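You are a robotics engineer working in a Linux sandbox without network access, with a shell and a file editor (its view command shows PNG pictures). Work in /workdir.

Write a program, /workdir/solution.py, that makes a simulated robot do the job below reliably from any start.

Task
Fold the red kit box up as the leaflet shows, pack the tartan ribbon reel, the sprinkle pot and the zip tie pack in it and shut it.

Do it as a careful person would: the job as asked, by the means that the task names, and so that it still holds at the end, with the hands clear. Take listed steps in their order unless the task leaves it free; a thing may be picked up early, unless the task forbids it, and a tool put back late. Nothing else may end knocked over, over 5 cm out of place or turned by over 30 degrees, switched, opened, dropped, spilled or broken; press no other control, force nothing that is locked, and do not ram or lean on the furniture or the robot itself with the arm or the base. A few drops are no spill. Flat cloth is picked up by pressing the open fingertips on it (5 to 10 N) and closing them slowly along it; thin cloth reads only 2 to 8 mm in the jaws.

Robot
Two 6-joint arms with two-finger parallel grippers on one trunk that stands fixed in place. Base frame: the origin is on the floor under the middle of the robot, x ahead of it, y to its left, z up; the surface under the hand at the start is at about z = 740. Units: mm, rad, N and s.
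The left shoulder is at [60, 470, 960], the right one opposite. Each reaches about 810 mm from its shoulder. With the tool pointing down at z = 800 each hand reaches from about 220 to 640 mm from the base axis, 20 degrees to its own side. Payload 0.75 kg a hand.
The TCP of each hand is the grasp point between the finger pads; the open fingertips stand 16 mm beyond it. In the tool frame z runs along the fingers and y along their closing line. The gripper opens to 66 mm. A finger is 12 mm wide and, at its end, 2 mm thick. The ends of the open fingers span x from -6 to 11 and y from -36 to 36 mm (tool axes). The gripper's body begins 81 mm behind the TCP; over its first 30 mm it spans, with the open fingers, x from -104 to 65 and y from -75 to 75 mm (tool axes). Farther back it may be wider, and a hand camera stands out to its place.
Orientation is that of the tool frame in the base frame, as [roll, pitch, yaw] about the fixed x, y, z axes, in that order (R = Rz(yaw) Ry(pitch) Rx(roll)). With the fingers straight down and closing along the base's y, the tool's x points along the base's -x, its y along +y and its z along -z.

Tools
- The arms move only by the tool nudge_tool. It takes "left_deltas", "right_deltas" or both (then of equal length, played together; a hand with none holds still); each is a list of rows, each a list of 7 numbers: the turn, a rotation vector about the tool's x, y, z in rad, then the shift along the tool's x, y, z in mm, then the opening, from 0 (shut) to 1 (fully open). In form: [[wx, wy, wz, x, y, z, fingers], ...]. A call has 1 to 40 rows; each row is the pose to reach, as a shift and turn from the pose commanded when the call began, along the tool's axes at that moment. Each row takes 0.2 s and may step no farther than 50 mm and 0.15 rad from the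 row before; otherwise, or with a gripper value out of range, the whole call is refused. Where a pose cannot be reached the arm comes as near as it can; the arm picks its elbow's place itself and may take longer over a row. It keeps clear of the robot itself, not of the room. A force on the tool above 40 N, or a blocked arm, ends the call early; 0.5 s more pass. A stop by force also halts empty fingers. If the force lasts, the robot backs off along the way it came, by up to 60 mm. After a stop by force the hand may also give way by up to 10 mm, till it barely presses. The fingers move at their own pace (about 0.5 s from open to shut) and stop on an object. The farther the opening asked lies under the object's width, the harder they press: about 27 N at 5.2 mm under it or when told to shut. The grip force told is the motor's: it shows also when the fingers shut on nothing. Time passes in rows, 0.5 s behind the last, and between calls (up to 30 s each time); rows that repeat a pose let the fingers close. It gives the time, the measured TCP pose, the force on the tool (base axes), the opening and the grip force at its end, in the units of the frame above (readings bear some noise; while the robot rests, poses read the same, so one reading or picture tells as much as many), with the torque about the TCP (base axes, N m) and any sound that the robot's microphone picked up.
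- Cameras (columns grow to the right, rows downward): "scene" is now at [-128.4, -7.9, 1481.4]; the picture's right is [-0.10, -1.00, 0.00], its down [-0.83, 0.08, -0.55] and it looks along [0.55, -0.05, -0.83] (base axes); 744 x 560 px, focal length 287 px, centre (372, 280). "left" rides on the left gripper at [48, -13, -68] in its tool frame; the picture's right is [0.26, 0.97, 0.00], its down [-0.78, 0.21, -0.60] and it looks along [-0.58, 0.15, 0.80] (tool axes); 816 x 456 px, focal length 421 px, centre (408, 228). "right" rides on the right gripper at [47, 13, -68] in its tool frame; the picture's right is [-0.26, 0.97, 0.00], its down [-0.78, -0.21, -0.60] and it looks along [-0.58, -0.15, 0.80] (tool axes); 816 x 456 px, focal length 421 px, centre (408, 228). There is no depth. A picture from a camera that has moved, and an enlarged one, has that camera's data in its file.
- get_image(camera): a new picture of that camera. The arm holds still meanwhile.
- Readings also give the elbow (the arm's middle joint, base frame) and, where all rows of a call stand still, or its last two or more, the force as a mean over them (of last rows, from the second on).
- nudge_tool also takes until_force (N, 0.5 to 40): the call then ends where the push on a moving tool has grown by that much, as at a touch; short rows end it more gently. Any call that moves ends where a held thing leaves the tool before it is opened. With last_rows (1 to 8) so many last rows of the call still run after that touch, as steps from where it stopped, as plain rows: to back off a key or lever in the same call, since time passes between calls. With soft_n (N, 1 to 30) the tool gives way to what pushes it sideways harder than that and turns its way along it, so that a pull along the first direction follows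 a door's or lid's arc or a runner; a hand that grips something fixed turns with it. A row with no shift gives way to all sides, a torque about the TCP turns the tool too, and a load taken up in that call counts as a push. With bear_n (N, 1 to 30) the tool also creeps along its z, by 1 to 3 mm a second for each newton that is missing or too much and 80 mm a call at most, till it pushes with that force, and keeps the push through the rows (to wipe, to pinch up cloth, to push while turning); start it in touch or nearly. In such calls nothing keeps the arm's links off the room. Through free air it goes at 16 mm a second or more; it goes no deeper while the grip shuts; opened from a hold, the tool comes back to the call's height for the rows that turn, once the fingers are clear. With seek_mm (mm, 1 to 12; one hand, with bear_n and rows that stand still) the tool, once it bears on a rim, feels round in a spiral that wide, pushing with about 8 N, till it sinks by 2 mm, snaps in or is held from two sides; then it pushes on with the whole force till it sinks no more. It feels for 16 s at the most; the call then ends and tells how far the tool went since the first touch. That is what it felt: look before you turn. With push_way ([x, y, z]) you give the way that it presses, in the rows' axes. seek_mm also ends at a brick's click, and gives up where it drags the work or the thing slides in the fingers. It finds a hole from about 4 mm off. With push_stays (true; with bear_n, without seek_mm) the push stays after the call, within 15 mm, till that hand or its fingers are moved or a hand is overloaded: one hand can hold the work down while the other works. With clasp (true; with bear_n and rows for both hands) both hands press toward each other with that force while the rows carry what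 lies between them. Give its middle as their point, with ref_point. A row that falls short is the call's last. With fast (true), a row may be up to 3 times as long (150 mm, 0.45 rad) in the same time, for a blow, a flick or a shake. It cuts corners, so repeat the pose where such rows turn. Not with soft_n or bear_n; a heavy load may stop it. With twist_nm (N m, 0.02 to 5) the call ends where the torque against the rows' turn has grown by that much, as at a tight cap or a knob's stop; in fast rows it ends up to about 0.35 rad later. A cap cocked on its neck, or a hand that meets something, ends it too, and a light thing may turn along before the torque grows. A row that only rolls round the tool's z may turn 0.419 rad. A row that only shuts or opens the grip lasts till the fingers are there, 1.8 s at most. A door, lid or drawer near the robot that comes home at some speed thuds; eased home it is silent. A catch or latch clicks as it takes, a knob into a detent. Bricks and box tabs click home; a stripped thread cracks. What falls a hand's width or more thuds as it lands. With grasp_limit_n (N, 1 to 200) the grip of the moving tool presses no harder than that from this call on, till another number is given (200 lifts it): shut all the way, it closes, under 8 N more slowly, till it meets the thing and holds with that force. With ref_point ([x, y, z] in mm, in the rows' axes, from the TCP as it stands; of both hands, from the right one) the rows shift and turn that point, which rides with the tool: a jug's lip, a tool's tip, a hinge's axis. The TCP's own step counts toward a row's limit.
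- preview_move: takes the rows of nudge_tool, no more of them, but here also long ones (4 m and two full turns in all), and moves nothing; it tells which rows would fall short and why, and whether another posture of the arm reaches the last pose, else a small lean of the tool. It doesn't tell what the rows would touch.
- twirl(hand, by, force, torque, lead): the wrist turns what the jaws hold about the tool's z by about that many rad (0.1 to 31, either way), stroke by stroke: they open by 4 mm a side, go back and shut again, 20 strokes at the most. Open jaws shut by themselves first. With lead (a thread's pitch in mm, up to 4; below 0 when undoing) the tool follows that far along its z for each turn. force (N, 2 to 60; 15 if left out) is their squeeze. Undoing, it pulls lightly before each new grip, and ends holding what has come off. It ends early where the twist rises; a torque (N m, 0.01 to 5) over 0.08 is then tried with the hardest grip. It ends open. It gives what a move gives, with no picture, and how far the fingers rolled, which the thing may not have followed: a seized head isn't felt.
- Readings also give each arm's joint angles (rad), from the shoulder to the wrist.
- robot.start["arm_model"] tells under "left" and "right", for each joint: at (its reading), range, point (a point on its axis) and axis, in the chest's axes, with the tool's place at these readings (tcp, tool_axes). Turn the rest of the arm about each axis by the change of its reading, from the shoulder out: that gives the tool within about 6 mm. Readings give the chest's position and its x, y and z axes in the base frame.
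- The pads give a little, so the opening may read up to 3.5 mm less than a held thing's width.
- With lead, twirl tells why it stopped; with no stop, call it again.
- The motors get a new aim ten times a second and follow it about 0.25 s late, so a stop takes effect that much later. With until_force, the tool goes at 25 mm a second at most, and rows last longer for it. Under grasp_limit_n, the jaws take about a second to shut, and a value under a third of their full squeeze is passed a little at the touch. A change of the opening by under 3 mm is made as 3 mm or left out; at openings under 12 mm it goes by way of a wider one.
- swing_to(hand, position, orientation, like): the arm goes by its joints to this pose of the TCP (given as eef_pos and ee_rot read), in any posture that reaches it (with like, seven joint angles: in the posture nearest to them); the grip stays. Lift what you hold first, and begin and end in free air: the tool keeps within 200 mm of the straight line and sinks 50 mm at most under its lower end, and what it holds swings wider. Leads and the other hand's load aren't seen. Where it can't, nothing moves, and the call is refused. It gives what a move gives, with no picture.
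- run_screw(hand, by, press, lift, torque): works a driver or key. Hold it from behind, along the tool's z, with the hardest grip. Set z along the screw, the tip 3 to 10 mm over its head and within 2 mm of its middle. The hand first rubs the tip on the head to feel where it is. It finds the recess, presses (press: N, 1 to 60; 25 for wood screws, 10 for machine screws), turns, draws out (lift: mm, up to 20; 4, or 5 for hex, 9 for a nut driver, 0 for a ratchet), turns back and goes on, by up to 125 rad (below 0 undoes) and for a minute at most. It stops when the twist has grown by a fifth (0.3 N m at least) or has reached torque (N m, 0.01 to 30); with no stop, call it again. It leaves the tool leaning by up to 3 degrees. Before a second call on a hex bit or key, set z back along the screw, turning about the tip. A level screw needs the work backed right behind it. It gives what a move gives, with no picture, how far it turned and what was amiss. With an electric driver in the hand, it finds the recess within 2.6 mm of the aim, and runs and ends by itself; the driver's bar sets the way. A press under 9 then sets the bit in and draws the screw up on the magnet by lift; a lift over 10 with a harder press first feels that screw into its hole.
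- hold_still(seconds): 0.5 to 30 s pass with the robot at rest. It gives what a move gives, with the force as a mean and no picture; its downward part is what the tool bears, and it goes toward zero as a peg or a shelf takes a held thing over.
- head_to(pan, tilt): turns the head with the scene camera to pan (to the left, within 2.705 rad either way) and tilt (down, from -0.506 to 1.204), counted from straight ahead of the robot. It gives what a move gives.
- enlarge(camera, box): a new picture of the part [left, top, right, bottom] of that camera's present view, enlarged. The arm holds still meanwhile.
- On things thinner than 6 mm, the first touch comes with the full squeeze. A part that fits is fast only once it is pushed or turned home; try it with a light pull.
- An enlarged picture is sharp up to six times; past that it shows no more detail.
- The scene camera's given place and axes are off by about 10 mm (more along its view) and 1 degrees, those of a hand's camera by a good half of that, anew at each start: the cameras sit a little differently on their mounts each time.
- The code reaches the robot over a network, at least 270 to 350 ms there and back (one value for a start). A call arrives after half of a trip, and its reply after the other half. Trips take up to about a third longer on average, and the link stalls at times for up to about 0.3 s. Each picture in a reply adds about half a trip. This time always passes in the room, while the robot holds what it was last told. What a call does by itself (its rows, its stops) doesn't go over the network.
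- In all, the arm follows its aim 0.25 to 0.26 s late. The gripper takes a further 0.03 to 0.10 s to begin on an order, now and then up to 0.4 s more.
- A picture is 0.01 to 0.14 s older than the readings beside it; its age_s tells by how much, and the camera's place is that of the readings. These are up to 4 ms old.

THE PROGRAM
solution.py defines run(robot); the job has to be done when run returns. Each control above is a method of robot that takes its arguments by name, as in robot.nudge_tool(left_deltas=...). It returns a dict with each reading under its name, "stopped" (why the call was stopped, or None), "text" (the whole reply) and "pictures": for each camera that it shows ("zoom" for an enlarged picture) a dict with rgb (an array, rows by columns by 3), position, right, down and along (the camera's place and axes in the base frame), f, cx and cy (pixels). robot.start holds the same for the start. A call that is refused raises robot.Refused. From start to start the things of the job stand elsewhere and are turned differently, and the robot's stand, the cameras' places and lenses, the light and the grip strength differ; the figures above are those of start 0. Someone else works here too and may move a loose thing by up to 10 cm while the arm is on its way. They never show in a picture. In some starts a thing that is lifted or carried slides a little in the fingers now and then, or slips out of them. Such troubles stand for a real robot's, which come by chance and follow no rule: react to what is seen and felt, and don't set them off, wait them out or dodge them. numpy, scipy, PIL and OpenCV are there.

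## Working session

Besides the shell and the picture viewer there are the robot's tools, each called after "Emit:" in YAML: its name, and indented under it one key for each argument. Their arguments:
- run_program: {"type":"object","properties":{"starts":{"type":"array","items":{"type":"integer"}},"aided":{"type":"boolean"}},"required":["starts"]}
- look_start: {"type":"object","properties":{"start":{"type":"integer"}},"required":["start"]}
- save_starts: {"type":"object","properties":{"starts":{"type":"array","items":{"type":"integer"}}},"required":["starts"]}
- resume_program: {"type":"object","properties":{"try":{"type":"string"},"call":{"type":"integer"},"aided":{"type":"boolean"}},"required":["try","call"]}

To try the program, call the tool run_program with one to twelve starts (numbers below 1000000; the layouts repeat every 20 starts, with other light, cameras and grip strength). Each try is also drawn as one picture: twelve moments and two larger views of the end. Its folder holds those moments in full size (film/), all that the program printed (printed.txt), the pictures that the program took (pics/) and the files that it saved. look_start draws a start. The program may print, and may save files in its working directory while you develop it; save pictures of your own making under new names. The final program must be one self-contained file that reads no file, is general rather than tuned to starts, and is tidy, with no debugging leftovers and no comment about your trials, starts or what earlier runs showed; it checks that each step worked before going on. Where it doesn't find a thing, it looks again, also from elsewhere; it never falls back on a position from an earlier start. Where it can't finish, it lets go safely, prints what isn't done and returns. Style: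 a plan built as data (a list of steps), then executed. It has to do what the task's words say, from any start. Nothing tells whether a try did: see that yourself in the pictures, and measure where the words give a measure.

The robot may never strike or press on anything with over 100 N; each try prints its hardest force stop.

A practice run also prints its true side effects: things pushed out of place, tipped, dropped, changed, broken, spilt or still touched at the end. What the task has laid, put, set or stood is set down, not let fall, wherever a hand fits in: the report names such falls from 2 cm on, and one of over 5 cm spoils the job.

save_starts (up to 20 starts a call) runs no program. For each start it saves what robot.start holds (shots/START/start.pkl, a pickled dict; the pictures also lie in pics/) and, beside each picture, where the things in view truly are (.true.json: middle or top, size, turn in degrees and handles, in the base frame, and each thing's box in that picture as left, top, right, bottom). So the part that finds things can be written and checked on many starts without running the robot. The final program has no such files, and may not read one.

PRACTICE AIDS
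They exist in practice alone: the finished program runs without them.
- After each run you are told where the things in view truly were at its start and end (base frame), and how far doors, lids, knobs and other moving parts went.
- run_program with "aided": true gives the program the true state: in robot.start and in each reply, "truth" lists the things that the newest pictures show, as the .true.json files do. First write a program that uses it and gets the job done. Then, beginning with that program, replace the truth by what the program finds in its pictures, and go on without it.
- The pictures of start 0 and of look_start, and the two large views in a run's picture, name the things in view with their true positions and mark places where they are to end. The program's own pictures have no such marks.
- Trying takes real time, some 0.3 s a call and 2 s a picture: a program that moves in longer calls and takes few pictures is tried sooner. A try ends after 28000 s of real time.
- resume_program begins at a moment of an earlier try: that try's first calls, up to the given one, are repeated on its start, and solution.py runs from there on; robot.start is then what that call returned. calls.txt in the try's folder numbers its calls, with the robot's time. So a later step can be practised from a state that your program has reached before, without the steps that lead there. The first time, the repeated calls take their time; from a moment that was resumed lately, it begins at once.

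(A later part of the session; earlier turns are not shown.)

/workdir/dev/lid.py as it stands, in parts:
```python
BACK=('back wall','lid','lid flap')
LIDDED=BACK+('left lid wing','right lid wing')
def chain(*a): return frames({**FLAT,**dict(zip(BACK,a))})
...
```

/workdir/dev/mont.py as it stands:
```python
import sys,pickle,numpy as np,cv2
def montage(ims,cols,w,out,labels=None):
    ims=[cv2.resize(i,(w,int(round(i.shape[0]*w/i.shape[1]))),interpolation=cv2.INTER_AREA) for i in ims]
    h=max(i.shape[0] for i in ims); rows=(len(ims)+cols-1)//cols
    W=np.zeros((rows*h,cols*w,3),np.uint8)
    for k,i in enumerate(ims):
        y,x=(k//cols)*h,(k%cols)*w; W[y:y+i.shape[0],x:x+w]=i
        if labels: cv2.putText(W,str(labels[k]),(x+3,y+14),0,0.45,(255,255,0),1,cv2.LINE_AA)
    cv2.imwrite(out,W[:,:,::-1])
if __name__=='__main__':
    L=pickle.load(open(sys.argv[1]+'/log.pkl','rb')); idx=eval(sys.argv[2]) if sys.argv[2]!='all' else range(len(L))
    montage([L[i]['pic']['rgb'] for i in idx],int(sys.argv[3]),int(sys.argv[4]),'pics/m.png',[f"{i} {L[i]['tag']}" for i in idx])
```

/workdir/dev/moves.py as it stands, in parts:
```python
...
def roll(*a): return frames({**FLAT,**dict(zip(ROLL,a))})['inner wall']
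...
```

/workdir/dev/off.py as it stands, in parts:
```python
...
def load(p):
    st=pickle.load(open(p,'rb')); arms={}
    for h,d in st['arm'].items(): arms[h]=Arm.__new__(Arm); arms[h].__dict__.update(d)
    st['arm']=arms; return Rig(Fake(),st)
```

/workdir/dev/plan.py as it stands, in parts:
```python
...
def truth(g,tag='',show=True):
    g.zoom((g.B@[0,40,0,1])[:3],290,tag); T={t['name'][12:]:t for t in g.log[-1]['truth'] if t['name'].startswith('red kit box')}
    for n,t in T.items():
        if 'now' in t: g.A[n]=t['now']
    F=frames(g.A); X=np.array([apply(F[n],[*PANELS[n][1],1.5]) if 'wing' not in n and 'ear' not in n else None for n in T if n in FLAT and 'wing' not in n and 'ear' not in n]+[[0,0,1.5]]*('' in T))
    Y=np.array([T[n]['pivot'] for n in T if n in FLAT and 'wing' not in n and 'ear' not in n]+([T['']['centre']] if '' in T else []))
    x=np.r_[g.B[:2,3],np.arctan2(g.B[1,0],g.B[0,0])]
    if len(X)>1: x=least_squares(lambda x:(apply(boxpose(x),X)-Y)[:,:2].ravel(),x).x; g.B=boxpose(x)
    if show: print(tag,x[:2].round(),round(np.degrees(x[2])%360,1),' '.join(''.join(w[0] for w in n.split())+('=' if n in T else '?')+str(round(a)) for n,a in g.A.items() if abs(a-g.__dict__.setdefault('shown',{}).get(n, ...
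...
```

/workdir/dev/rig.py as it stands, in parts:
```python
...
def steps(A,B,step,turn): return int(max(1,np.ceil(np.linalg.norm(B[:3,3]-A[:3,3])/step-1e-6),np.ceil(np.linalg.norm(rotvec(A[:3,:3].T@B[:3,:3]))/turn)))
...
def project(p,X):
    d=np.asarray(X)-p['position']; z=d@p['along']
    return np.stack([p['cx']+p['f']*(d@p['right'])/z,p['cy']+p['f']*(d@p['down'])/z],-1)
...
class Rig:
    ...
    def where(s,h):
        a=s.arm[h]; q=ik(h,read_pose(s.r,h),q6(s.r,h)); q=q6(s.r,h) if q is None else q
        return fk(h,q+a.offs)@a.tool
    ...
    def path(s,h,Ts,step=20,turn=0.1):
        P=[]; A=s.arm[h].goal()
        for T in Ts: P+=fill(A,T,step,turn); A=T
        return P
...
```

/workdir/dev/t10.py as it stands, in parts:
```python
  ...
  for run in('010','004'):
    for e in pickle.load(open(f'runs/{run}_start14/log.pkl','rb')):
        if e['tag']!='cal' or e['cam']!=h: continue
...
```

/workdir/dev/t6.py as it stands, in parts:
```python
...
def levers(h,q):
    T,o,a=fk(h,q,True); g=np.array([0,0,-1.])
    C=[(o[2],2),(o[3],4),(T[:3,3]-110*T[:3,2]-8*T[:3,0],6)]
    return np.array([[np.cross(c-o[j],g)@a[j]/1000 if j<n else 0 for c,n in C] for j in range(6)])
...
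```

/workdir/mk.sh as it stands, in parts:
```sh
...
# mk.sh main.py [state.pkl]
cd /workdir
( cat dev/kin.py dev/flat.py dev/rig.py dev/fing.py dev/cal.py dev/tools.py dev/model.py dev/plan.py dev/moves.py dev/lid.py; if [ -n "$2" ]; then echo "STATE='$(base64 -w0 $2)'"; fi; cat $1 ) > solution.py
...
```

```bash
mkdir -p /workdir/src && cd /workdir && cat > src/a_base.py <<'E'
"""Folds the red kit box as its leaflet shows, packs the three trims in it and shuts it.

The box is followed in the scene camera as a jointed model, and the flat blank serves as
the target on which cameras and arms are calibrated. One hand holds the box down while
the other folds. Card springs back, so each crease is bent past its angle and then looked
at again. PLAN, at the end of the file, lists the steps.

Lengths are in mm and forces in N; creases and leans are in degrees, joints in rad.
"""
import re
from collections import namedtuple
from itertools import product

import cv2
import numpy as np
from scipy.optimize import least_squares
from scipy.spatial.transform import Rotation

TABLE = 740.0
X, Y, UP = np.eye(3)
NOTHING = np.zeros(3)
DOWN = np.diag([-1.0, 1.0, -1.0])


class Stuck(Exception):
    """A step cannot go on the way it was planned."""


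# ---------------------------------------------------------------------------- geometry

def sin(degrees):
    return np.sin(np.radians(degrees))


def cos(degrees):
    return np.cos(np.radians(degrees))


def tan(degrees):
    return np.tan(np.radians(degrees))


def norm(v):
    return np.linalg.norm(v, axis=-1)


def unit(v):
    v = np.asarray(v, float)
    return v / (norm(v)[..., None] + 1e-12)


def cross(a, b):
    return np.array([a[1] * b[2] - a[2] * b[1], a[2] * b[0] - a[0] * b[2],
                     a[0] * b[1] - a[1] * b[0]])


def spin(axis, angle):
    """Rotation about a unit axis by an angle in rad."""
    x, y, z = axis
    K = np.array([[0, -z, y], [z, 0, -x], [-y, x, 0]])
    return np.eye(3) + np.sin(angle) * K + (1 - np.cos(angle)) * K @ K


def turn(axis, degrees):
    return spin(axis, np.radians(degrees))


def rotvec(R):
    return Rotation.from_matrix(R).as_rotvec()


def frame(z, y):
    """Orientation with the given z axis and a y axis as near as can be to the given one."""
    z = unit(z)
    y = unit(y - z * (z @ y))
    return np.array([cross(y, z), y, z]).T


def pose(R, p):
    T = np.eye(4)
    T[:3, :3], T[:3, 3] = R, p
    return T


def on_table(x, y, yaw):
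    return pose(turn(UP, yaw), (x, y, TABLE))


def heading(T):
    return np.degrees(np.arctan2(T[1, 0], T[0, 0]))


def twist(x):
    """Pose from a rotation vector and a shift."""
    return pose(spin(unit(x[:3]), norm(x[:3])), x[3:6])


def inv(T):
    return pose(T[:3, :3].T, -T[:3, :3].T @ T[:3, 3])


def apply(T, points):
    return np.asarray(points, float) @ T[:3, :3].T + T[:3, 3]


def shifted(T, by):
    return pose(T[:3, :3], T[:3, 3] + by)


def between(A, B, t):
    step = twist(np.r_[rotvec(A[:3, :3].T @ B[:3, :3]) * t, NOTHING])
    return shifted(A @ step, (B[:3, 3] - A[:3, 3]) * t)


def count_steps(A, B, length, angle):
    """How many steps of at most this length and angle (rad) lead from pose A to pose B."""
    need = max(norm(B[:3, 3] - A[:3, 3]) / length, norm(rotvec(A[:3, :3].T @ B[:3, :3])) / angle)
    return max(1, int(np.ceil(need - 1e-6)))


def line(A, B, length, angle):
    n = count_steps(A, B, length, angle)
    return [between(A, B, k / n) for k in range(1, n + 1)]


def block_distance(points, low, high):
    """Signed distance of points from an axis-aligned block."""
    d = np.maximum(np.asarray(low) - points, points - np.asarray(high))
    return norm(np.maximum(d, 0)) + np.minimum(d.max(-1), 0)


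E
cat > src/b_arm.py <<'E'
# ---------------------------------------------------------------------------- the arms

SIGN = {'left': -1.0, 'right': 1.0}
OTHER = {'left': 'right', 'right': 'left'}
SHOULDER = {hand: np.array([60, -470 * s, 960.0]) for hand, s in SIGN.items()}
JOINT_LOW = np.array([-3.054, -1.815, 0.035, -3.054, -1.832, -3.054])
JOINT_HIGH = np.array([3.054, 1.221, 3.106, 3.054, 2.199, 3.054])
FLANGE = np.array([[0, 0, 1.0], [0, 1, 0], [-1, 0, 0]])
UPPER_ARM, CRANK, FOREARM, HAND = np.hypot(60, 300), np.arctan2(60, 300), 300.0, 200.0
FULL_GAP = 66.0
TIP_Z, TIP_X = 15.6, (-2.84, 7.06)

# How the soft joints fall short: sag per N m of weight, friction band, stiffness in N m/rad.
SAG = np.array([0, 2.85, 1.5, 9, 5, 0]) * 1e-3
BAND = np.array([3, 12.5, 8, 3, 5, 3.3]) * 1e-3
BAND_PER_LOAD = np.array([0, 1, 0, 0, 0, 0]) * 1e-3
STIFFNESS = np.array([150, 265, 227, 100, 150, 30.0])


def linkage(hand, q):
    """The tool's pose, and a point on each joint's axis and that axis."""
    s, shoulder = SIGN[hand], SHOULDER[hand]
    R0 = spin(UP, s * q[0])
    elbow = shoulder + R0 @ spin(Y, q[1]) @ (60, 0, 300)
    R2 = R0 @ spin(Y, q[1] + q[2] - np.pi / 2)
    wrist = elbow + FOREARM * R2[:, 0]
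    R3 = R2 @ spin(X, s * q[3])
    R5 = R3 @ spin(Y, q[4]) @ spin(X, s * q[5])
    points = np.array([shoulder, shoulder, elbow, wrist, wrist, wrist])
    axes = np.array([s * UP, R0[:, 1], R0[:, 1], s * R2[:, 0], R3[:, 1], s * R5[:, 0]])
    return pose(R5 @ FLANGE, wrist + HAND * R5[:, 0]), points, axes


def fk(hand, q):
    return linkage(hand, q)[0]


def ik(hand, T, near=None):
    """Joint angles (elbow up) for a tool pose, or None where it is out of reach."""
    s, d = SIGN[hand], T[:3, 3] - HAND * T[:3, 2] - SHOULDER[hand]
    out, far = np.hypot(d[0], d[1]), norm(d)
    if far > UPPER_ARM + FOREARM - 1:
        return None
    spread = np.clip((UPPER_ARM ** 2 + far ** 2 - FOREARM ** 2) / (2 * UPPER_ARM * far), -1, 1)
    upper = np.pi / 2 - np.arctan2(d[2], out) - np.arccos(spread)
    fore = np.arctan2(UPPER_ARM * np.cos(upper) - d[2], out - UPPER_ARM * np.sin(upper))
    swing = np.arctan2(d[1], d[0])
    M = (spin(UP, swing) @ spin(Y, fore)).T @ T[:3, :3] @ FLANGE.T
    rolls = s * np.arctan2((M[1, 0], M[0, 1]), (-M[2, 0], M[0, 2]))
    q = np.array([s * swing, upper - CRANK, fore - upper + CRANK + np.pi / 2,
                  rolls[0], np.arccos(np.clip(M[0, 0], -1, 1)), rolls[1]])
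    if near is None:
        return q
    flipped = q * (1, 1, 1, 1, -1, 1) - np.pi * np.sign(q) * (0, 0, 0, 1, 0, 1)
    return min(q, flipped, key=lambda option: np.abs(option - near).sum())


def margin(q):
    """How far a posture keeps from the joints' limits."""
    return -1 if q is None else min((q - JOINT_LOW).min(), (JOINT_HIGH - q).min())


def tip(gap=0, side=0):
    """A fingertip (side 1 or -1), or the point between the two, in the tool frame."""
    return np.array([np.mean(TIP_X), side * gap / 2, TIP_Z])


def jacobian(hand, q):
    T, points, axes = linkage(hand, q)
    return np.r_[np.cross(axes, apply(T, tip()) - points).T / 1000, axes.T]


def weight_torques(hand, q):
    T, points, axes = linkage(hand, q)
    torques = np.zeros(6)
    for kg, middle, joints in ((0.9, points[2], 2), (0.55, points[3], 4),
                               (0.9, apply(T, (-8, 0, -110)), 6)):
        torques[:joints] -= 9.81e-3 * kg * np.cross(middle - points, UP)[:joints].__mul__(
            axes[:joints]).sum(1)
    return torques


def hand_outline(hand):
    """Points on the hand's surface in the tool frame, and how each moves as the jaws open."""
    fingers = [(x, side * y, TIP_Z - d, side / 2) for d in (0, 10, 22, 36, 50, 66, 86)
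               for side in (1, -1) for x in (TIP_X[0] - .365 * min(d, 70), TIP_X[1] + .194 * d)
               for y in (.1 * d, 1.75 + .46 * min(d, 62))]
    rail = product((-25, 25), np.linspace(-75, 75, 7), (-76, -102), [0])
    camera = [(x, 13 * SIGN[hand] + y, z, 0) for x, z in ((38, -62), (65, -82), (60, -110))
              for y in (-22, 22)]
    motor = product((-104, -65), (-30, 30), (-90, -135), [0])
    return np.array([*fingers, *rail, *camera, *motor], float)


HAND_OUTLINE = {hand: hand_outline(hand) for hand in SIGN}


def hand_points(hand, gap):
    """The hand's outline at an opening; the first 24 points lie near the fingertips."""
    return HAND_OUTLINE[hand][:, :3] + HAND_OUTLINE[hand][:, 3:] * gap * Y


def arm_spheres(hand, q, gap):
    """Spheres (x, y, z, radius) that stand in for the hand and the forearm."""
    T, points, _ = linkage(hand, q)
    spheres = [(0, side * (gap / 2 + y), z, r) for side in (1, -1)
               for y, z, r in ((2, 8, 8), (7, -12, 14), (13, -35, 21), (17, -60, 27))]
    spheres += [(0, y, -88, 28) for y in (-55, -28, 0, 28, 55)]
    spheres += [(48, 13 * SIGN[hand], -84, 30), (-48, 0, -112, 32), (-80, 0, -112, 32),
                (0, 0, -125, 42), (0, 0, -165, 42), (0, 0, -205, 48)]
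    spheres = np.array(spheres, float)
    forearm = points[3] + np.outer((.15, .35, .55, .75, 1), points[2] - points[3])
    return np.r_[np.c_[apply(T, spheres[:, :3]), spheres[:, 3]], np.c_[forearm, [45] * 5]]


def sphere_gap(A, B):
    return (norm(A[:, None, :3] - B[None, :, :3]) - A[:, None, 3] - B[None, :, 3]).min()


E
python3 - <<'E'
s=open('/workdir/src/b_arm.py').read()
s=s.replace("""        torques[:joints] -= 9.81e-3 * kg * np.cross(middle - points, UP)[:joints].__mul__(
            axes[:joints]).sum(1)
""","""        levers = (np.cross(UP, middle - points) * axes).sum(1)
        torques[:joints] += 9.81e-3 * kg * levers[:joints]
""")
open('/workdir/src/b_arm.py','w').write(s)
E
cat > src/c_box.py <<'E'
# ---------------------------------------------------------------------------- the box
# The box frame has its origin under the middle of the base, y toward the lid and x toward
# the right side. Panels are given as they lie in the flat blank; 0 degrees is flat.

CARD = 3.0
Panel = namedtuple('Panel', 'parent hinge way outline')


def box_panels():
    def across(parent, y, way, half):
        return Panel(parent, (0, y, CARD / 2), way * Y, half + [(-a, b) for a, b in half[::-1]])

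    panels = {
        'base': across(None, 0, 0, [(96.4, -101.7), (96.4, 101.7)]),
        'front wall': across('base', -101.7, -1, [(97.5, -152.6), (97.5, -101.7)]),
        'wall top': across('front wall', -152.6, -1, [(93, -159.5), (93, -152.6)]),
        'inner wall': across('wall top', -159.5, -1, [
            (35, -207.5), (37, -210.5), (69, -210.5), (71, -207.5), (90.3, -207.5), (93, -159.5)]),
        'back wall': across('base', 101.7, 1, [(96, 101.7), (96, 152.7)]),
        'lid': across('back wall', 152.7, 1, [(92, 152.7), (92, 346)]),
        'flap': across('lid', 346, 1, [(86.5, 346), (75.5, 389)])}
    for side, s in (('right', 1), ('left', -1)):
        for name, parent, hinge, way, outline in (
                ('side', 'base', (96.4, 0), s * X,
                 [(96.4, -98.3), (146.6, -98.3), (146.6, 98.3), (96.4, 98.3)]),
                ('front ear', f'{side} side', (121, -98.3), -Y,
                 [(99.4, -157.3), (134.5, -157.3), (144.3, -138), (144.3, -98.3), (99.4, -98.3)]),
                ('back ear', f'{side} side', (121, 98.3), Y,
                 [(99.4, 98.3), (144.5, 98.3), (144.5, 137), (135, 156.3), (99.4, 156.3)]),
                ('wing', 'lid', (92, 250), s * X,
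                 [(92, 158.5), (100, 160), (109, 166), (117.5, 176), (126, 189.5), (134.5, 206),
                  (134.5, 322.5), (92, 338.5)])):
            panels[f'{side} {name}'] = Panel(parent, (s * hinge[0], hinge[1], CARD / 2), way,
                                             [(s * x, y) for x, y in outline][::s])
    return panels


PANELS = box_panels()
NAMES = list(PANELS)
HINGES = NAMES[1:]
FLAT = dict.fromkeys(HINGES, 0.0)
CORNERS = {name: np.c_[p.outline, np.zeros(len(p.outline))] for name, p in PANELS.items()}
ROLL = ('front wall', 'wall top', 'inner wall')
BACK = ('back wall', 'lid', 'flap')
WINGS = ('right wing', 'left wing')


def carries(hinge, name):
    """Whether a panel moves with a hinge."""
    return name == hinge or name is not None and carries(hinge, PANELS[name].parent)


CARRIED = np.array([[carries(hinge, name) for hinge in HINGES] for name in NAMES])


def place(name, angles):
    """Pose of a panel in the box frame; creases that are not given lie flat."""
    return np.eye(4) if name == 'base' else place(PANELS[name].parent, angles) @ bend(name, angles)


def bend(name, angles):
    panel = PANELS[name]
    R = turn(cross(panel.way, UP), angles.get(name, 0))
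    return pose(R, panel.hinge - R @ panel.hinge)


def places(angles):
    """Poses of all panels, in the order of NAMES."""
    found = {'base': np.eye(4)}
    for name in HINGES:
        found[name] = found[PANELS[name].parent] @ bend(name, angles)
    return np.array(list(found.values()))


def rim_samples(spacing):
    """Points along every outline: panel, point, direction, and whether the edge is a cut."""
    rows = []
    for k, name in enumerate(NAMES):
        creases = [p for n, p in PANELS.items() if name in (n, p.parent) and p.parent]
        for a, b in zip(CORNERS[name], np.roll(CORNERS[name], -1, 0)):
            cut = not any(abs((a - p.hinge) @ p.way) + abs((b - p.hinge) @ p.way) < 1
                          for p in creases)
            n = int(norm(b - a) / spacing + .3)
            rows += [(k, a + (b - a) * (i + .5) / n, unit(b - a), cut) for i in range(n)]
    return [np.array(column) for column in zip(*rows)]


def hull_planes():
    """For each panel, lines (a, b, c) that all have a x + b y + c < 0 inside it."""
    planes = np.tile([0, 0, -1.0], (len(NAMES), 8, 1))
    for k, name in enumerate(NAMES):
        hull = cv2.convexHull(np.float32(PANELS[name].outline))[:, 0]
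        out = unit((np.roll(hull, -1, 0) - hull)[:, ::-1] * (1, -1))
        planes[k, :len(hull)] = np.c_[out, -(out * hull).sum(1)]
    return planes


HULLS = hull_planes()


E
cat > src/d_sight.py <<'E'
# ---------------------------------------------------------------------------- seeing the box

RIMS = rim_samples(5.0)
Edges = namedtuple('Edges', 'panel point pixel normal mask')
Fit = namedtuple('Fit', 'camera angles doubt share score')


def camera_pose(picture):
    axes = np.array([picture['right'], picture['down'], picture['along']]).T
    return pose(axes, picture['position'])


def sample(image, pixels):
    at = (pixels - 0.5).astype(np.float32)
    return cv2.remap(image, at[..., 0], at[..., 1], cv2.INTER_LINEAR,
                     borderMode=cv2.BORDER_REPLICATE)


def disc(size):
    return cv2.getStructuringElement(cv2.MORPH_ELLIPSE, (size, size))


def peaks(strength, good, reach):
    """For each row, the offset from its middle of the best good peak, and whether it has one."""
    offsets = np.arange(strength.shape[1]) - strength.shape[1] // 2
    merit = np.where(good, strength / (1 + (2 * offsets / reach) ** 2), 0)[:, 1:-1]
    merit *= (strength[:, 1:-1] >= strength[:, :-2]) & (strength[:, 1:-1] >= strength[:, 2:])
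    rows, k = np.arange(len(merit)), merit.argmax(1) + 1
    a, b, c = (strength[rows, k + d] for d in (-1, 0, 1))
    return offsets[k] + np.clip((a - c) / np.minimum(a - 2 * b + c, -1e-6) / 2, -1, 1), \
        merit[rows, k - 1] > 0


class View:
    """A picture, with how red each pixel is and where the robot's dark parts hide the scene."""

    def __init__(self, picture):
        self.f, self.centre = picture['f'], np.array([picture['cx'], picture['cy']])
        self.camera = camera_pose(picture)
        self.rgb = cv2.GaussianBlur(picture['rgb'].astype(np.float32), (0, 0), 0.7)
        self.size = np.array(self.rgb.shape[1::-1])
        red, green, _ = cv2.split(self.rgb)
        self.red = np.minimum((red - green) / (red + green + 20), 0.42)
        dark = np.uint8((self.rgb.max(2) < 80) & (self.red < 0.24) & (self.red > -0.1))
        self.hidden = np.float32(cv2.dilate(cv2.morphologyEx(dark, cv2.MORPH_OPEN, disc(7)), disc(9)))
        self.card = np.clip((self.red - 0.26) / 0.08, -1, 1) * (1 - self.hidden)

    def project(self, camera, points):
        d = (points - camera[:3, 3]) @ camera[:3, :3]
        return self.centre + self.f * d[..., :2] / np.maximum(d[..., 2:], 1)

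    def cast(self, camera, pixels, z):
        """Where the rays through pixels meet the level z."""
        d = (np.asarray(pixels, float) - self.centre) / self.f @ camera[:3, :2].T + camera[:3, 2]
        return camera[:3, 3] + d * (z - camera[2, 3]) / d[..., 2:]

    def inside(self, pixels, border=3):
        return ((pixels > border) & (pixels < self.size - border)).all(-1)

    def edges(self, camera, angles):
        """Where the box, seen from this pose in its frame, shows red against something else."""
        F, eye = places(angles), camera[:3, 3]
        eyes = np.einsum('kji,kj->ki', F[:, :3, :3], eye - F[:, :3, 3])
        face = np.where(eyes[:, 2] > CARD / 2, CARD, 0)
        mask = np.zeros(self.size[::-1], np.uint8)
        for name, T, z in zip(NAMES, F, face):
            corners = apply(T, CORNERS[name] + z * UP)
            if ((corners - eye) @ camera[:3, 2]).min() > 10:
                polygon = np.int32((self.project(camera, corners) - 0.5) * 8)
                cv2.fillPoly(mask, [polygon], 1, shift=3)

        k, point, way, cut = RIMS
        out = np.cross(way, UP)
        near, far = point + face[k, None] * UP, point + (CARD - face[k, None]) * UP
        local = np.array([near, far, near + way, near + out])
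        world = np.einsum('nij,mnj->mni', F[k, :3, :3], local) + F[k, :3, 3]
        at, behind, ahead, beside = self.project(camera, world)
        rays = (world[0] - eye) @ F[:, :3, :3]
        hit = (CARD / 2 - eyes[:, 2:]) / (rays[..., 2] + 1e-9)
        spots = eyes[:, None, :2] + hit[..., None] * rays[..., :2]
        within = (spots @ HULLS[:, :, :2].transpose(0, 2, 1) + HULLS[:, None, :, 2] < 1).all(2)
        within &= (hit > 0) & (hit < 1 - 2 / norm(world[0] - eye))
        within[k, np.arange(len(k))] = False
        seen = ~within.any(0) & self.inside(at) & ((world[0] - eye) @ camera[:3, 2] > 30)

        normal = unit((ahead - at)[:, ::-1] * (1, -1))
        band = cut & (((eyes[k] - near) * out).sum(1) > 0)
        normal *= np.sign(((beside - at + band[:, None] * (behind - at)) * normal).sum(1))[:, None]
        band &= ((behind - at) * normal).sum(1) > 1.2

        def covered(pixels):
            column, row = np.clip(pixels, 0, self.size - 1).astype(int).T
            return mask[row, column] > 0

        first = seen & covered(at - 2.5 * normal) & (band | ~covered(at + 2.5 * normal))
        second = seen & band & covered(behind + 2.5 * normal)
        return Edges(np.r_[k[first], k[second]], np.r_[near[first], far[second]],
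                     np.r_[at[first], behind[second]], np.r_[normal[first], -normal[second]], mask)

    def profiles(self, edges, reach):
        """Across each edge: how sharply red falls off, where that can be card, and if in sight."""
        offsets = np.arange(-reach - 3, reach + 3.5)
        pixels = edges.pixel[:, None] + offsets[:, None] * edges.normal[:, None]
        red, hidden = sample(self.red, pixels), sample(self.hidden, pixels)[:, 2:-2] > 0.5
        hidden |= ~self.inside(pixels[:, 2:-2])
        fall = red[:, 1:-3] - red[:, 3:-1]
        good = (red[:, :-4] > 0.28) & (fall > 0.05) & ~hidden
        return fall, good & (np.minimum(red[:, 3:-1], red[:, 4:]) < red[:, :-4] - 0.11), \
            ~hidden[:, reach + 1]

    def match(self, edges, reach):
        """The edges that have a partner in the picture, moved to the partner's pixel."""
        if not len(edges.panel):
            return edges
        offset, found = peaks(*self.profiles(edges, reach)[:2], reach)
        pixel = edges.pixel + offset[:, None] * edges.normal
        return Edges(edges.panel[found], edges.point[found], pixel[found], edges.normal[found], None)

    def judge(self, camera, angles, reach=2):
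        """How well a guess explains the picture, and the share of its edges that are there."""
        edges = self.edges(camera, angles)
        if not len(edges.panel):
            return -np.inf, 0
        _, good, shown = self.profiles(edges, reach)
        found = (good[:, 1:-1].any(1) & shown).sum()
        area = cv2.mean(self.card, edges.mask)[0] * cv2.countNonZero(edges.mask)
        scale = self.f / norm(camera[:3, 3])
        return found - 0.45 * shown.sum() + area / (60 * scale ** 2), found / max(shown.sum(), 40)

    def refine(self, camera, angles, slack, hinge_slack, reaches):
        """Fits the camera's pose in the box frame and the creases to the picture's edges.

        slack says how far the box may turn (rad) and shift, hinge_slack how far a crease may.
        """
        prior = np.r_[slack, np.radians(np.ones(len(HINGES)) * hinge_slack) + 1e-6]
        total, doubt, angles = np.zeros(len(prior)), prior, dict(angles)
        for reach in reaches:
            found = self.match(self.edges(camera, angles), reach)
            if len(found.panel) < 12:
                break
            F = places(angles)
            P = np.einsum('nij,nj->ni', F[found.panel, :3, :3], found.point) + F[found.panel, :3, 3]
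            d = (P - camera[:3, 3]) @ camera[:3, :3]
            slope = np.c_[found.normal, -(found.normal * d[:, :2]).sum(1) / d[:, 2]]
            slope = self.f * slope / d[:, 2:] @ camera[:3, :3].T
            J = [np.cross(P, slope), slope]
            for j, name in enumerate(HINGES):
                lever = P - apply(F[j + 1], PANELS[name].hinge)
                axis = F[j + 1, :3, :3] @ cross(PANELS[name].way, UP)
                J.append((np.cross(lever, slope) @ axis * CARRIED[found.panel, j])[:, None])
            J = np.hstack(J) * prior
            error = ((found.pixel - self.project(camera, P)) * found.normal).sum(1)
            step = np.zeros(len(prior))
            for width in np.geomspace(reach, max(reach / 5, 0.7), 6):
                weighted = J.T / (1 + ((error - J @ step) / width) ** 2) ** 2 / (2 * width) ** 2
                covariance = np.linalg.inv(weighted @ J + np.eye(len(prior)))
                step = covariance @ (weighted @ error - total)
            total, doubt = total + step, np.sqrt(np.diag(covariance)) * prior
            camera = inv(twist(step[:6] * prior[:6])) @ camera
            for name, change in zip(HINGES, np.degrees(step[6:] * prior[6:])):
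                angles[name] += change
        score, share = self.judge(camera, angles)
        return Fit(camera, angles, dict(zip(HINGES, np.degrees(doubt[6:]))), share, score)


SLIDING = np.array([.001, .001, .05, 12, 12, .3])


def follow(view, camera, angles, guesses):
    """Fits the box to a view; guesses gives the range in which to look for some creases."""
    slack = np.array([15 if name in guesses else 4 for name in HINGES])
    fit = view.refine(camera, angles, SLIDING, 1, (24, 12, 6, 3))
    for name, (low, high) in guesses.items():
        step = 1.2 if name in BACK[:2] else 3
        tries = [{**fit.angles, name: a} for a in np.arange(low, high + step, step)]
        tries.sort(key=lambda a: -view.judge(fit.camera, a, 3)[0])
        fit = view.refine(fit.camera, tries[0], SLIDING, slack, (8, 4))
    return view.refine(fit.camera, fit.angles, SLIDING, slack, (6, 3, 3))


E
cat > dev/ld.py <<'E'
import os,glob,pickle,time,sys,json
os.chdir('/workdir')
for _f in sorted(glob.glob('src/[a-y]_*.py')): exec(compile(open(_f).read(),_f,'exec'))
np.set_printoptions(suppress=True,linewidth=200,precision=2)
sys.path.insert(0,'dev')
from mont import montage
def tname(n): return n[12:].replace('lid flap','flap').replace('lid wing','wing')
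def ab(n): return ''.join(w[0] for w in n.split())
def truth_state(truth,A,B):
    A=dict(A); T={tname(t['name']):t for t in truth if t['name'].startswith('red kit box')}
    for n,t in T.items():
        if 'now' in t: A[n]=t['now']
    ns=[n for n in T if n in FLAT and 'wing' not in n and 'ear' not in n]
    P=np.array([apply(place(n,A),PANELS[n].hinge) for n in ns]+[[0,0,1.5]]*('' in T)); Q=np.array([T[n]['pivot'] for n in ns]+([T['']['centre']] if '' in T else []))
    if len(P)>1: B=on_table(*least_squares(lambda x:(apply(on_table(*x),P)-Q)[:,:2].ravel(),[*B[:2,3],heading(B)]).x)
    return A,B,[n for n in T if n in FLAT]
def draw(v,camera,A,reach=3):
    im=np.uint8(v.rgb).copy(); im[v.hidden>0,2]+=60; e=v.edges(camera,A); _,good,shown=v.profiles(e,reach)
    for p,g,s in zip(e.pixel,good.any(1),shown): cv2.circle(im,(int(p[0]),int(p[1])),1,(0,255,0) if g else (255,255,0) if s else (0,128,255),-1)
    return im
E
cat > dev/v1.py <<'E'
exec(open('/workdir/dev/ld.py').read())
st=pickle.load(open('runs/061_start14/state_raised.pkl','rb')); scene=st['scene']
ims=[];lab=[]; A=dict(FLAT); B=on_table(374,-83,180)
for run in('056','058','061','063'):
  for k,e in enumerate(pickle.load(open(f'runs/{run}_start14/log.pkl','rb'))):
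    A,B,seen=truth_state(e['truth'],A,B); v=View(e['pic']); t=time.time()
    f=follow(v,inv(B@on_table(4,-3,1)@inv(on_table(0,0,0)))@scene,A,{}); t=time.time()-t; D=inv(B)@scene@inv(f.camera)
    print(run,k,e['tag'],'%.2fs'%t,D[:3,3].round(1),round(heading(D),1),round(f.share,2),{ab(n):(round(f.angles[n]-A[n],1),round(f.doubt[n],1)) for n in seen if abs(f.angles[n]-A[n])>1.5}.__repr__().replace('np.float64','').replace("'",''))
    if (run,k) in(('056',2),('056',10),('056',13),('058',7),('063',11),('063',20)): ims.append(draw(v,f.camera,f.angles)); lab.append(run+str(k))
montage(ims,3,660,'pics/m.png',lab)
E
python3 dev/v1.py
```

```text
056 0 dragged 0.08s [ 1.5 -0.1  0. ] -0.4 0.51 {}
056 1   deep 0.04s [-1.7 -0.3  0.1] -0.3 0.96 {bw: ((-1.7), (1.2)), ls: ((4.1), (0.6)), fw: ((-1.8), (1.2))}
056 2 left side 0.04s [-1.6 -0.3  0.1] -0.3 0.98 {ls: ((1.9), (0.4)), fw: ((-1.7), (1.2)), bw: ((-2.3), (0.9))}
056 3   deep 0.04s [-1.6 -0.2  0.1] -0.4 0.93 {fw: ((-1.7), (1.3))}
056 4 left back ear 0.04s [-1.5 -0.   0.1] -0.4 0.92 {fw: ((-1.6), (1.3)), bw: ((-2.2), (1.0)), ls: ((1.9), (0.4)), l: ((2.2), (1.0))}
056 5   deep 0.04s [-1.3 -0.3  0. ] -0.3 0.94 {ls: ((1.9), (0.5)), bw: ((-1.9), (1.0)), l: ((1.6), (1.1))}
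056 6 left front ear 0.04s [-1.3 -0.5  0. ] -0.3 0.92 {bw: ((-1.8), (1.0)), fw: ((-2.6), (1.1)), ls: ((1.7), (0.4))}
056 7   deep 0.04s [-1.4 -0.3  0.1] -0.4 0.99 {fw: ((-2.4), (1.0)), bw: ((-2.3), (1.0)), ls: ((2.1), (0.5)), l: ((2.2), (1.1))}
056 8 right back ear 0.04s [-1.5 -0.3  0. ] -0.3 0.93 {fw: ((-2.4), (1.0)), ls: ((2.1), (0.4))}
056 9   deep 0.04s [ 0.9 -0.   0.1] -0.3 0.89 {rs: ((3.0), (0.4))}
056 10 right front ear 0.04s [ 0.9 -0.1  0.1] -0.3 0.83 {rs: ((2.8), (0.4))}
056 11 held 0.04s [-1.1 -0.5  0. ] -0.1 0.93 {fw: ((-3.4), (1.4)), ls: ((1.8), (0.5))}
056 12 front up 0.04s [-1.7 -0.1 -0. ] -0.3 0.88 {bw: ((-1.7), (1.3)), fw: ((-3.9), (1.6)), ls: ((2.2), (0.3)), lfe: ((1.7), (0.9))}
056 13 front up 0.04s [-1.5  0.9 -0.1] -0.4 0.89 {rbe: ((2.4), (1.7)), bw: ((-2.3), (1.3)), fw: ((-2.4), (2.0)), ls: ((2.2), (0.4))}
056 14  0.04s [-1.8  0.2  0. ] -0.6 0.87 {ls: ((2.1), (0.4))}
056 15  0.04s [-1.9  0.1  0. ] -0.4 0.95 {ls: ((2.2), (0.4))}
056 16  0.04s [-1.8  0.1  0. ] -0.4 0.92 {fw: ((-1.9), (0.7)), ls: ((2.2), (0.4))}
056 17  0.04s [-1.8 -0.   0. ] -0.4 0.94 {fw: ((-1.9), (0.7)), ls: ((2.2), (0.4))}
056 18  0.04s [-2. -0.  0.] -0.3 0.94 {fw: ((-1.9), (0.7)), ls: ((2.2), (0.4))}
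056 19  0.04s [-2.  0.  0.] -0.4 0.94 {fw: ((-2.1), (0.8)), ls: ((2.2), (0.4))}
056 20  0.04s [-1.5  0.2 -0. ] -0.3 0.95 {fw: ((-1.5), (0.7)), ls: ((2.2), (0.4))}
056 21  0.04s [-1.7 -0.1  0. ] -0.3 0.94 {fw: ((-1.6), (0.8)), ls: ((2.2), (0.4))}
056 22 tucked 0.04s [-1.7  0.1 -0. ] -0.4 0.92 {ls: ((2.1), (0.4))}
058 0  0.04s [-1.7  0.   0. ] -0.4 0.96 {fw: ((-1.8), (0.7)), ls: ((2.3), (0.4)), rw: ((-2.8), (2.1))}
058 1  0.04s [-1.8  0.1  0. ] -0.4 0.96 {fw: ((-1.8), (0.7)), ls: ((2.3), (0.4)), rw: ((-2.8), (2.1))}
058 2  0.04s [-1.8  0.1  0. ] -0.4 0.96 {fw: ((-1.8), (0.7)), ls: ((2.3), (0.4)), rw: ((-2.8), (2.1))}
058 3  0.04s [-1.8  0.1  0. ] -0.4 0.95 {fw: ((-1.9), (0.7)), ls: ((2.3), (0.4)), rw: ((-2.8), (2.1))}
058 4 open 0.04s [-1.8  0.4 -0. ] -0.4 0.94 {rbe: ((1.6), (2.0)), bw: ((-1.7), (1.4)), ls: ((2.2), (0.4)), rw: ((-2.8), (2.0))}
058 5 out 0.04s [-1.8  0.2  0. ] -0.4 0.96 {ls: ((2.2), (0.4)), rw: ((-2.6), (2.1))}
058 6 pressed 0.04s [-1.9  0.1  0. ] -0.4 0.93 {ls: ((2.2), (0.4)), rw: ((-2.7), (2.1))}
058 7 done 0.04s [-1.5  0.4  0. ] -0.4 0.96 {fw: ((-1.5), (0.6)), bw: ((-1.8), (1.3)), ls: ((2.0), (0.4)), l: ((2.0), (1.4)), rw: ((-2.8), (1.9))}
061 0 held 0.04s [-1.6  0.6 -0. ] -0.5 0.92 {ls: ((1.6), (0.8)), bw: ((-2.2), (0.9)), l: ((2.5), (1.0))}
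061 1 12 0.04s [-1.7  0.8  0. ] -0.4 0.91 {ls: ((1.8), (0.7)), l: ((3.4), (1.1))}
061 2 15 0.04s [-1.7  0.2 -0. ] -0.4 0.91 {ls: ((1.6), (0.7)), l: ((2.8), (1.2))}
061 3 lifted 0.04s [-1.5  0.8 -0. ] -0.5 0.92 {ls: ((1.6), (0.8)), l: ((2.4), (1.1)), bw: ((-2.1), (0.9))}
061 4 5 0.04s [-1.7  1.4 -0. ] -0.4 0.91 {ls: ((1.8), (0.7)), l: ((3.9), (1.2))}
061 5 7 0.04s [-1.7  6.   0. ] -0.3 0.77 {ls: ((1.8), (0.7))}
061 6 9 0.04s [-1.6  0.2 -0. ] -0.3 0.91 {ls: ((1.9), (0.7)), l: ((2.8), (0.7)), bw: ((-2.3), (0.7))}
061 7 11 0.04s [-1.6  0.1 -0. ] -0.4 0.93 {ls: ((1.8), (0.7)), l: ((1.7), (0.9))}
061 8 13 0.04s [-1.7  0.9 -0. ] -0.3 0.97 {l: ((-1.8), (0.8)), bw: ((2.1), (0.8))}
061 9 15 0.04s [-2.3  1.  -0. ] -0.3 0.95 {fw: ((-1.6), (0.8)), l: ((-1.7), (0.8)), bw: ((2.2), (0.8))}
061 10 raised 0.04s [-1.8  0.2 -0. ] -0.5 0.89 {ls: ((1.8), (0.7)), bw: ((-2.4), (1.1)), l: ((2.9), (1.2))}
061 11 3 0.04s [-2. -0. -0.] -0.4 0.89 {ls: ((1.8), (0.7)), l: ((2.8), (1.3))}
061 12 6 0.04s [-2.1  0.2 -0. ] -0.4 0.89 {ls: ((1.8), (0.7)), l: ((3.0), (1.3))}
061 13 10 0.04s [-1.8 -0.6 -0. ] -0.5 0.88 {rw: ((1.7), (1.7)), ls: ((1.8), (0.7)), l: ((1.6), (1.6))}
061 14 13 0.04s [-1.9  1.  -0. ] -0.5 0.89 {ls: ((1.8), (0.7)), l: ((3.3), (1.2))}
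061 15 right wing 0.04s [-1.9  0.4 -0. ] -0.4 0.9 {ls: ((1.8), (0.8)), rw: ((1.9), (1.0)), l: ((2.9), (1.2))}
061 16 3 0.04s [-1.8 -0.1 -0. ] -0.4 0.91 {ls: ((1.9), (0.7)), l: ((2.6), (1.3))}
061 17 6 0.04s [-1.7  0.2 -0. ] -0.4 0.9 {ls: ((1.7), (0.7)), l: ((2.6), (1.1))}
061 18 10 0.04s [-1.8  0.3 -0. ] -0.4 0.89 {ls: ((1.9), (0.7)), l: ((1.9), (1.5))}
061 19 13 0.04s [-1.8  1.7 -0. ] -0.4 0.88 {ls: ((1.8), (0.8)), l: ((3.5), (0.8))}
061 20 left wing 0.04s [-1.7  1.7 -0.1] -0.4 0.86 {ls: ((1.7), (0.8)), lw: ((2.2), (1.8))}
063 0 deep 0.04s [-2.   1.5  0. ] -0.5 0.83 {ls: ((1.9), (0.7))}
063 1 back 0.04s [-1.9  1.1 -0. ] -0.5 0.84 {l: ((3.1), (1.3)), ls: ((1.8), (0.8))}
063 2 back 0.04s [-1.9  1.1 -0.1] -0.5 0.81 {rw: ((2.2), (3.2)), ls: ((1.9), (0.8)), l: ((3.1), (1.4))}
063 3 back 0.04s [-2.   1.6 -0. ] -0.5 0.85 {rw: ((3.4), (1.7)), ls: ((1.7), (0.9)), l: ((2.5), (1.2))}
063 4 right wing 0.04s [-1.9  0.8 -0.1] -0.5 0.84 {ls: ((1.6), (0.8)), rw: ((2.2), (1.1))}
063 5 deep 0.04s [-1.9  3.4 -0.1] -0.4 0.86 {l: ((3.3), (0.8)), ls: ((1.7), (0.8))}
063 6 back 0.04s [-1.7 -2.3 -0. ] -0.5 0.86 {l: ((2.9), (0.9)), ls: ((1.7), (0.8))}
063 7 back 0.04s [-1.7 -0.8 -0. ] -0.4 0.88 {lw: ((1.8), (1.3)), ls: ((1.7), (0.8))}
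063 8 back 0.04s [-1.8  1.1 -0.1] -0.4 0.9 {ls: ((1.8), (0.8)), l: ((2.8), (1.2))}
063 9 left wing 0.04s [-1.8 -0.5 -0. ] -0.5 0.88 {ls: ((1.9), (0.8))}
063 10 deep 0.04s [-1.7 -1.1 -0. ] -0.4 0.87 {ls: ((1.9), (0.8)), lw: ((2.3), (1.4))}
063 11 flap 0.04s [-1.7 -0.7 -0. ] -0.4 0.88 {ls: ((1.8), (0.8))}
063 12 6 0.04s [-1.8  2.2 -0. ] -0.1 0.37 {ls: ((2.2), (0.4))}
063 13 9 0.04s [-1.7  0.9 -0.1] -0.1 0.89 {fw: ((-2.1), (0.6)), bw: ((1.9), (0.5))}
063 14 11 0.04s [-1.7  1.  -0.1] -0.2 0.89 {fw: ((-2.0), (0.6)), bw: ((1.7), (0.5)), f: ((2.1), (1.1))}
063 15 13 0.04s [-1.9  1.  -0.1] -0.1 0.93 {}
063 16 flap pushed 0.04s [-1.5  0.7 -0. ] -0.2 0.88 {f: ((2.3), (0.9))}
063 17 down 0.04s [-2.   0.8 -0. ] -0.2 0.93 {}
063 18 out 0.03s [-1.6  0.7 -0.1] -0.5 0.91 {}
063 19 pressed 0.04s [-1.7  0.3 -0.1] -0.5 0.9 {}
063 20 end 0.04s [-1.5  0.4 -0.1] -0.5 0.92 {}
```

View /workdir/pics/m.png

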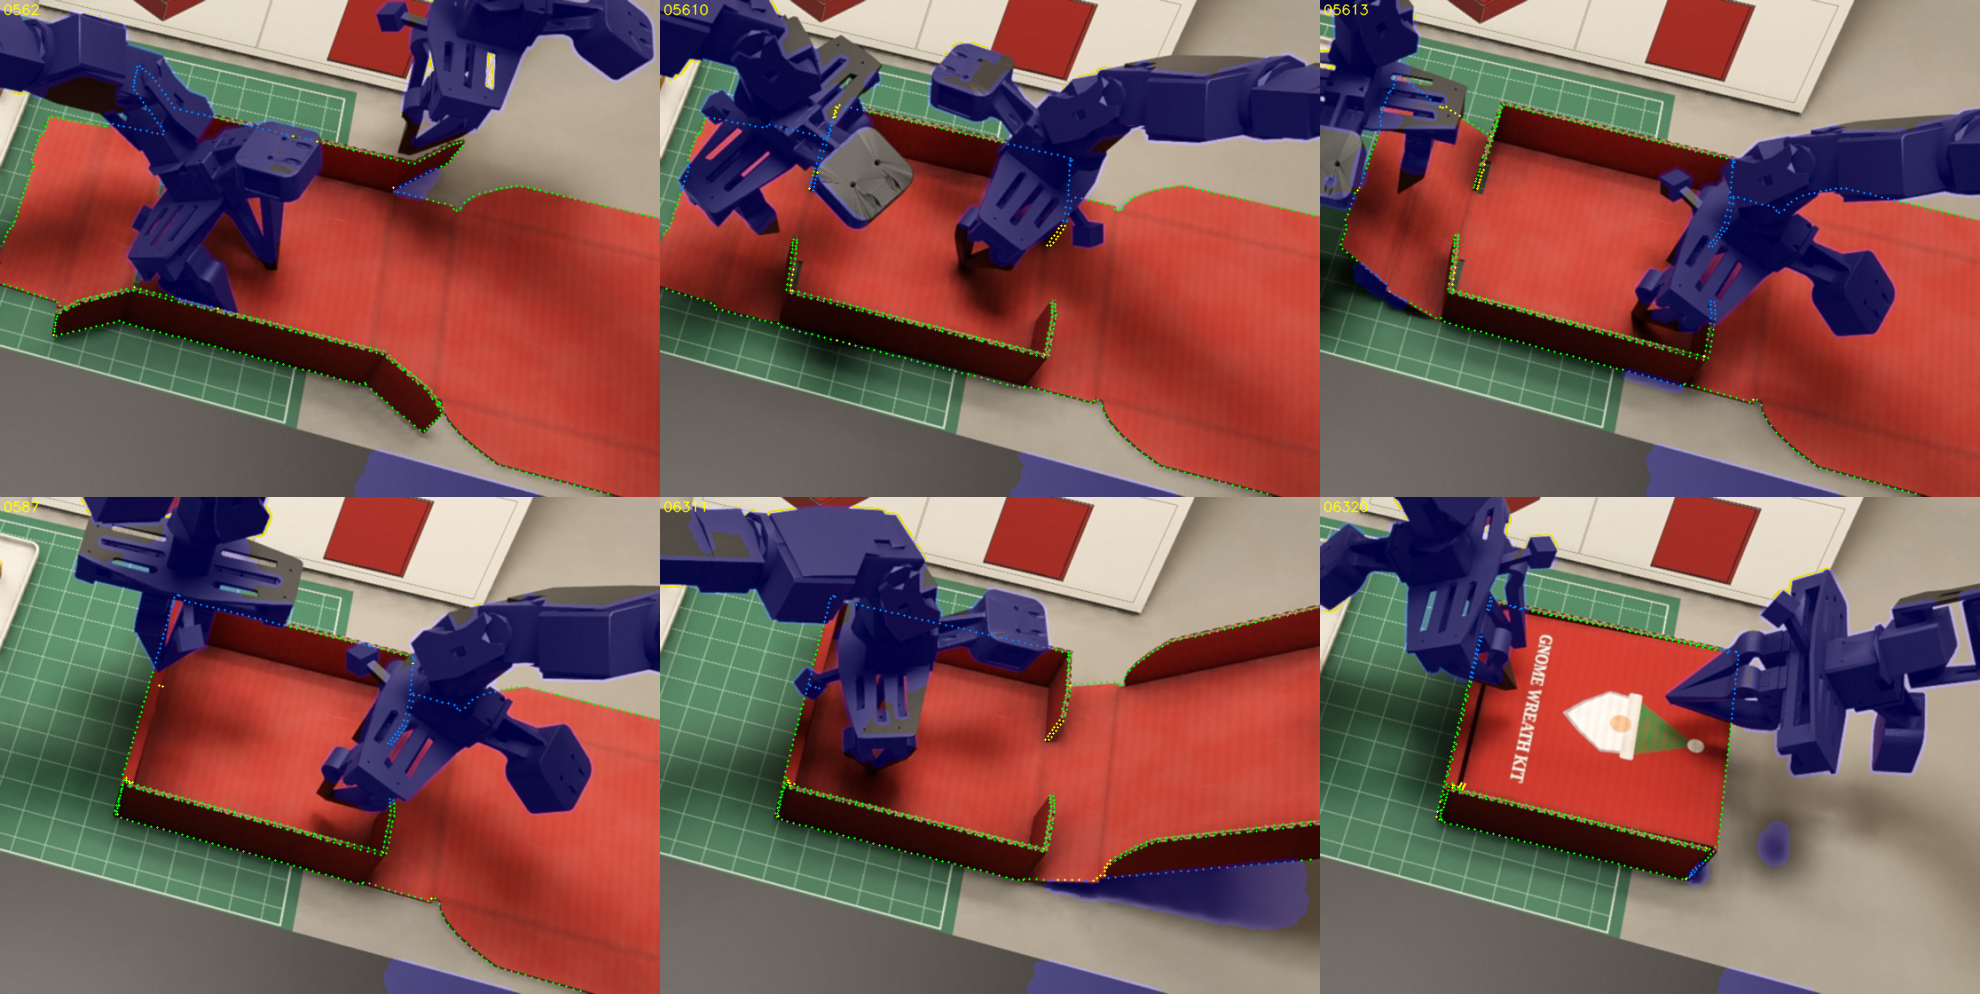

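```bash
cd /workdir && cat > dev/v2.py <<'E'
exec(open('/workdir/dev/ld.py').read())
st=pickle.load(open('runs/061_start14/state_raised.pkl','rb')); scene=st['scene']
D=[]; A=dict(FLAT); B=on_table(374,-83,180)
e=pickle.load(open('runs/011_start14/log.pkl','rb'))[0]; v=View(e['pic'])
f=v.refine(inv(B)@v.camera,FLAT,np.array([.02,.02,.02,12,12,12]),0,(30,20,10,5,3,3)); D0=B@f.camera@inv(scene); print('flat',f.share,np.degrees(rotvec(D0[:3,:3])),apply(D0,B[:3,3])-B[:3,3],(B@f.camera)[:3,3],scene[:3,3],v.camera[:3,3])
for run,ks in(('056',(2,4,6,8,11,13,22)),('058',(7,)),('061',(10,15,20)),('063',(11,13,15,20))):
  for k,e in enumerate(pickle.load(open(f'runs/{run}_start14/log.pkl','rb'))):
    A,B,seen=truth_state(e['truth'],A,B)
    if k in ks: D.append((View(e['pic']),A,B))
S=scene
for it in range(3):
  M=[]
  for v,A,B in D:
    f=v.refine(inv(B)@S,A,SLIDING,0,(8,5,3)); m=v.match(v.edges(f.camera,A),3); F=places(A); M.append((v,S@inv(f.camera),m,np.einsum('nij,nj->ni',F[m.panel,:3,:3],m.point)+F[m.panel,:3,3]))
  C=on_table(380,-90,180)
  def res(x): return [((m.pixel-v.project(inv(B@twist(np.r_[0,0,x[4+3*i],x[5+3*i],x[6+3*i],0])).dot(np.eye(4)) if 0 else inv(B@twist(np.r_[0,0,x[4+3*i],x[5+3*i],x[6+3*i],0]))@C@twist(np.r_[x[0],x[1],0,0,0,x[2]])@inv(C)@S,P))*m.normal).sum(1) for i,(v,B,m,P) in enumerate(M)]
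  o=least_squares(lambda x:np.r_[np.concatenate(res(x)),x[3]],np.zeros(4+3*len(M)),loss='cauchy',f_scale=.7); x=o.x; print(np.degrees(x[:2]),x[2],np.median(np.abs(o.fun)))
  R=res(x); S=C@twist(np.r_[x[0],x[1],0,0,0,x[2]])@inv(C)@S
import collections
G=collections.defaultdict(list)
for (v,B,m,P),r in zip(M,R):
  for k,p,q,rr,n in zip(m.panel,m.point,P,r,m.normal): G[ab(NAMES[k]),int(p[2]),'hi' if q[2]>8 else 'lo','UDLR'[np.argmax([-n[1],n[1],-n[0],n[0]])]].append(rr)
print(' '.join('%s%d%s%s:%.1f(%d)'%(*k,np.median(r),len(r)) for k,r in sorted(G.items()) if len(r)>40))
E
python3 dev/v2.py
```

```text
flat 0.8552915766738661 [-0.07  0.15 -0.05] [ 1.07  0.23 -0.63] [-135.11   20.39 1483.12] [-138.22   18.77 1482.56] [-143.3   20.5 1470.2]
[-0.25  0.45] 2.134615097210885 0.5174550413738376
[0.03 0.05] -0.3167182966802924 0.5329376005361408
[0.01 0.01] -0.03942280462685161 0.5336501204665591
bw3loD:2.6(55) fw0loL:-0.2(84) fw3hiL:-1.0(70) iw3loD:2.9(41) iw3loL:0.5(128) iw3loU:0.2(41) l0hiR:-0.4(101) l0hiU:-0.4(45) lbe3hiR:0.2(79) ls3hiU:-0.2(246) lw3hiU:0.0(100) lw3loU:0.1(159) rbe0hiL:-0.1(91) rbe3hiR:0.1(80) rfe0hiU:-1.2(48) rfe0loD:0.2(48) rfe3hiD:-0.0(43) rs0hiU:-0.7(568) rs0loD:-0.5(551) rs3hiD:-0.2(545) rw0hiU:0.1(89) rw3hiD:-0.6(85) rw3loD:2.6(175) wt0hiL:0.5(129)
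```

```bash
cd /workdir && cat > dev/v3.py <<'E'
exec(open('/workdir/dev/ld.py').read())
L=pickle.load(open('runs/056_start14/log.pkl','rb')); ims=[]
for k,(x,y) in((2,(470,420)),(2,(0,270)),(10,(380,310)),(13,(120,100))):
    v=View(L[k]['pic']); c=L[k]['pic']['rgb'][y:y+100,x:x+130]; r=np.uint8(np.clip((v.red[y:y+100,x:x+130]+.1)/.52*255,0,255))
    ims.append(cv2.resize(np.vstack([np.uint8(255*(c/255.)**.7),np.dstack([r]*3)]),None,fx=3.5,fy=3.5,interpolation=cv2.INTER_NEAREST))
montage(ims,4,455,'pics/m.png')
im=L[2]['pic']['rgb']; print(im[478:492,560].tolist())
E
python3 dev/v3.py
```

```text
[[201, 77, 64], [199, 76, 62], [198, 75, 61], [199, 77, 63], [196, 75, 61], [197, 74, 60], [200, 78, 63], [200, 78, 64], [200, 78, 65], [201, 79, 65], [200, 79, 65], [198, 78, 65], [197, 77, 64], [199, 79, 65]]
```

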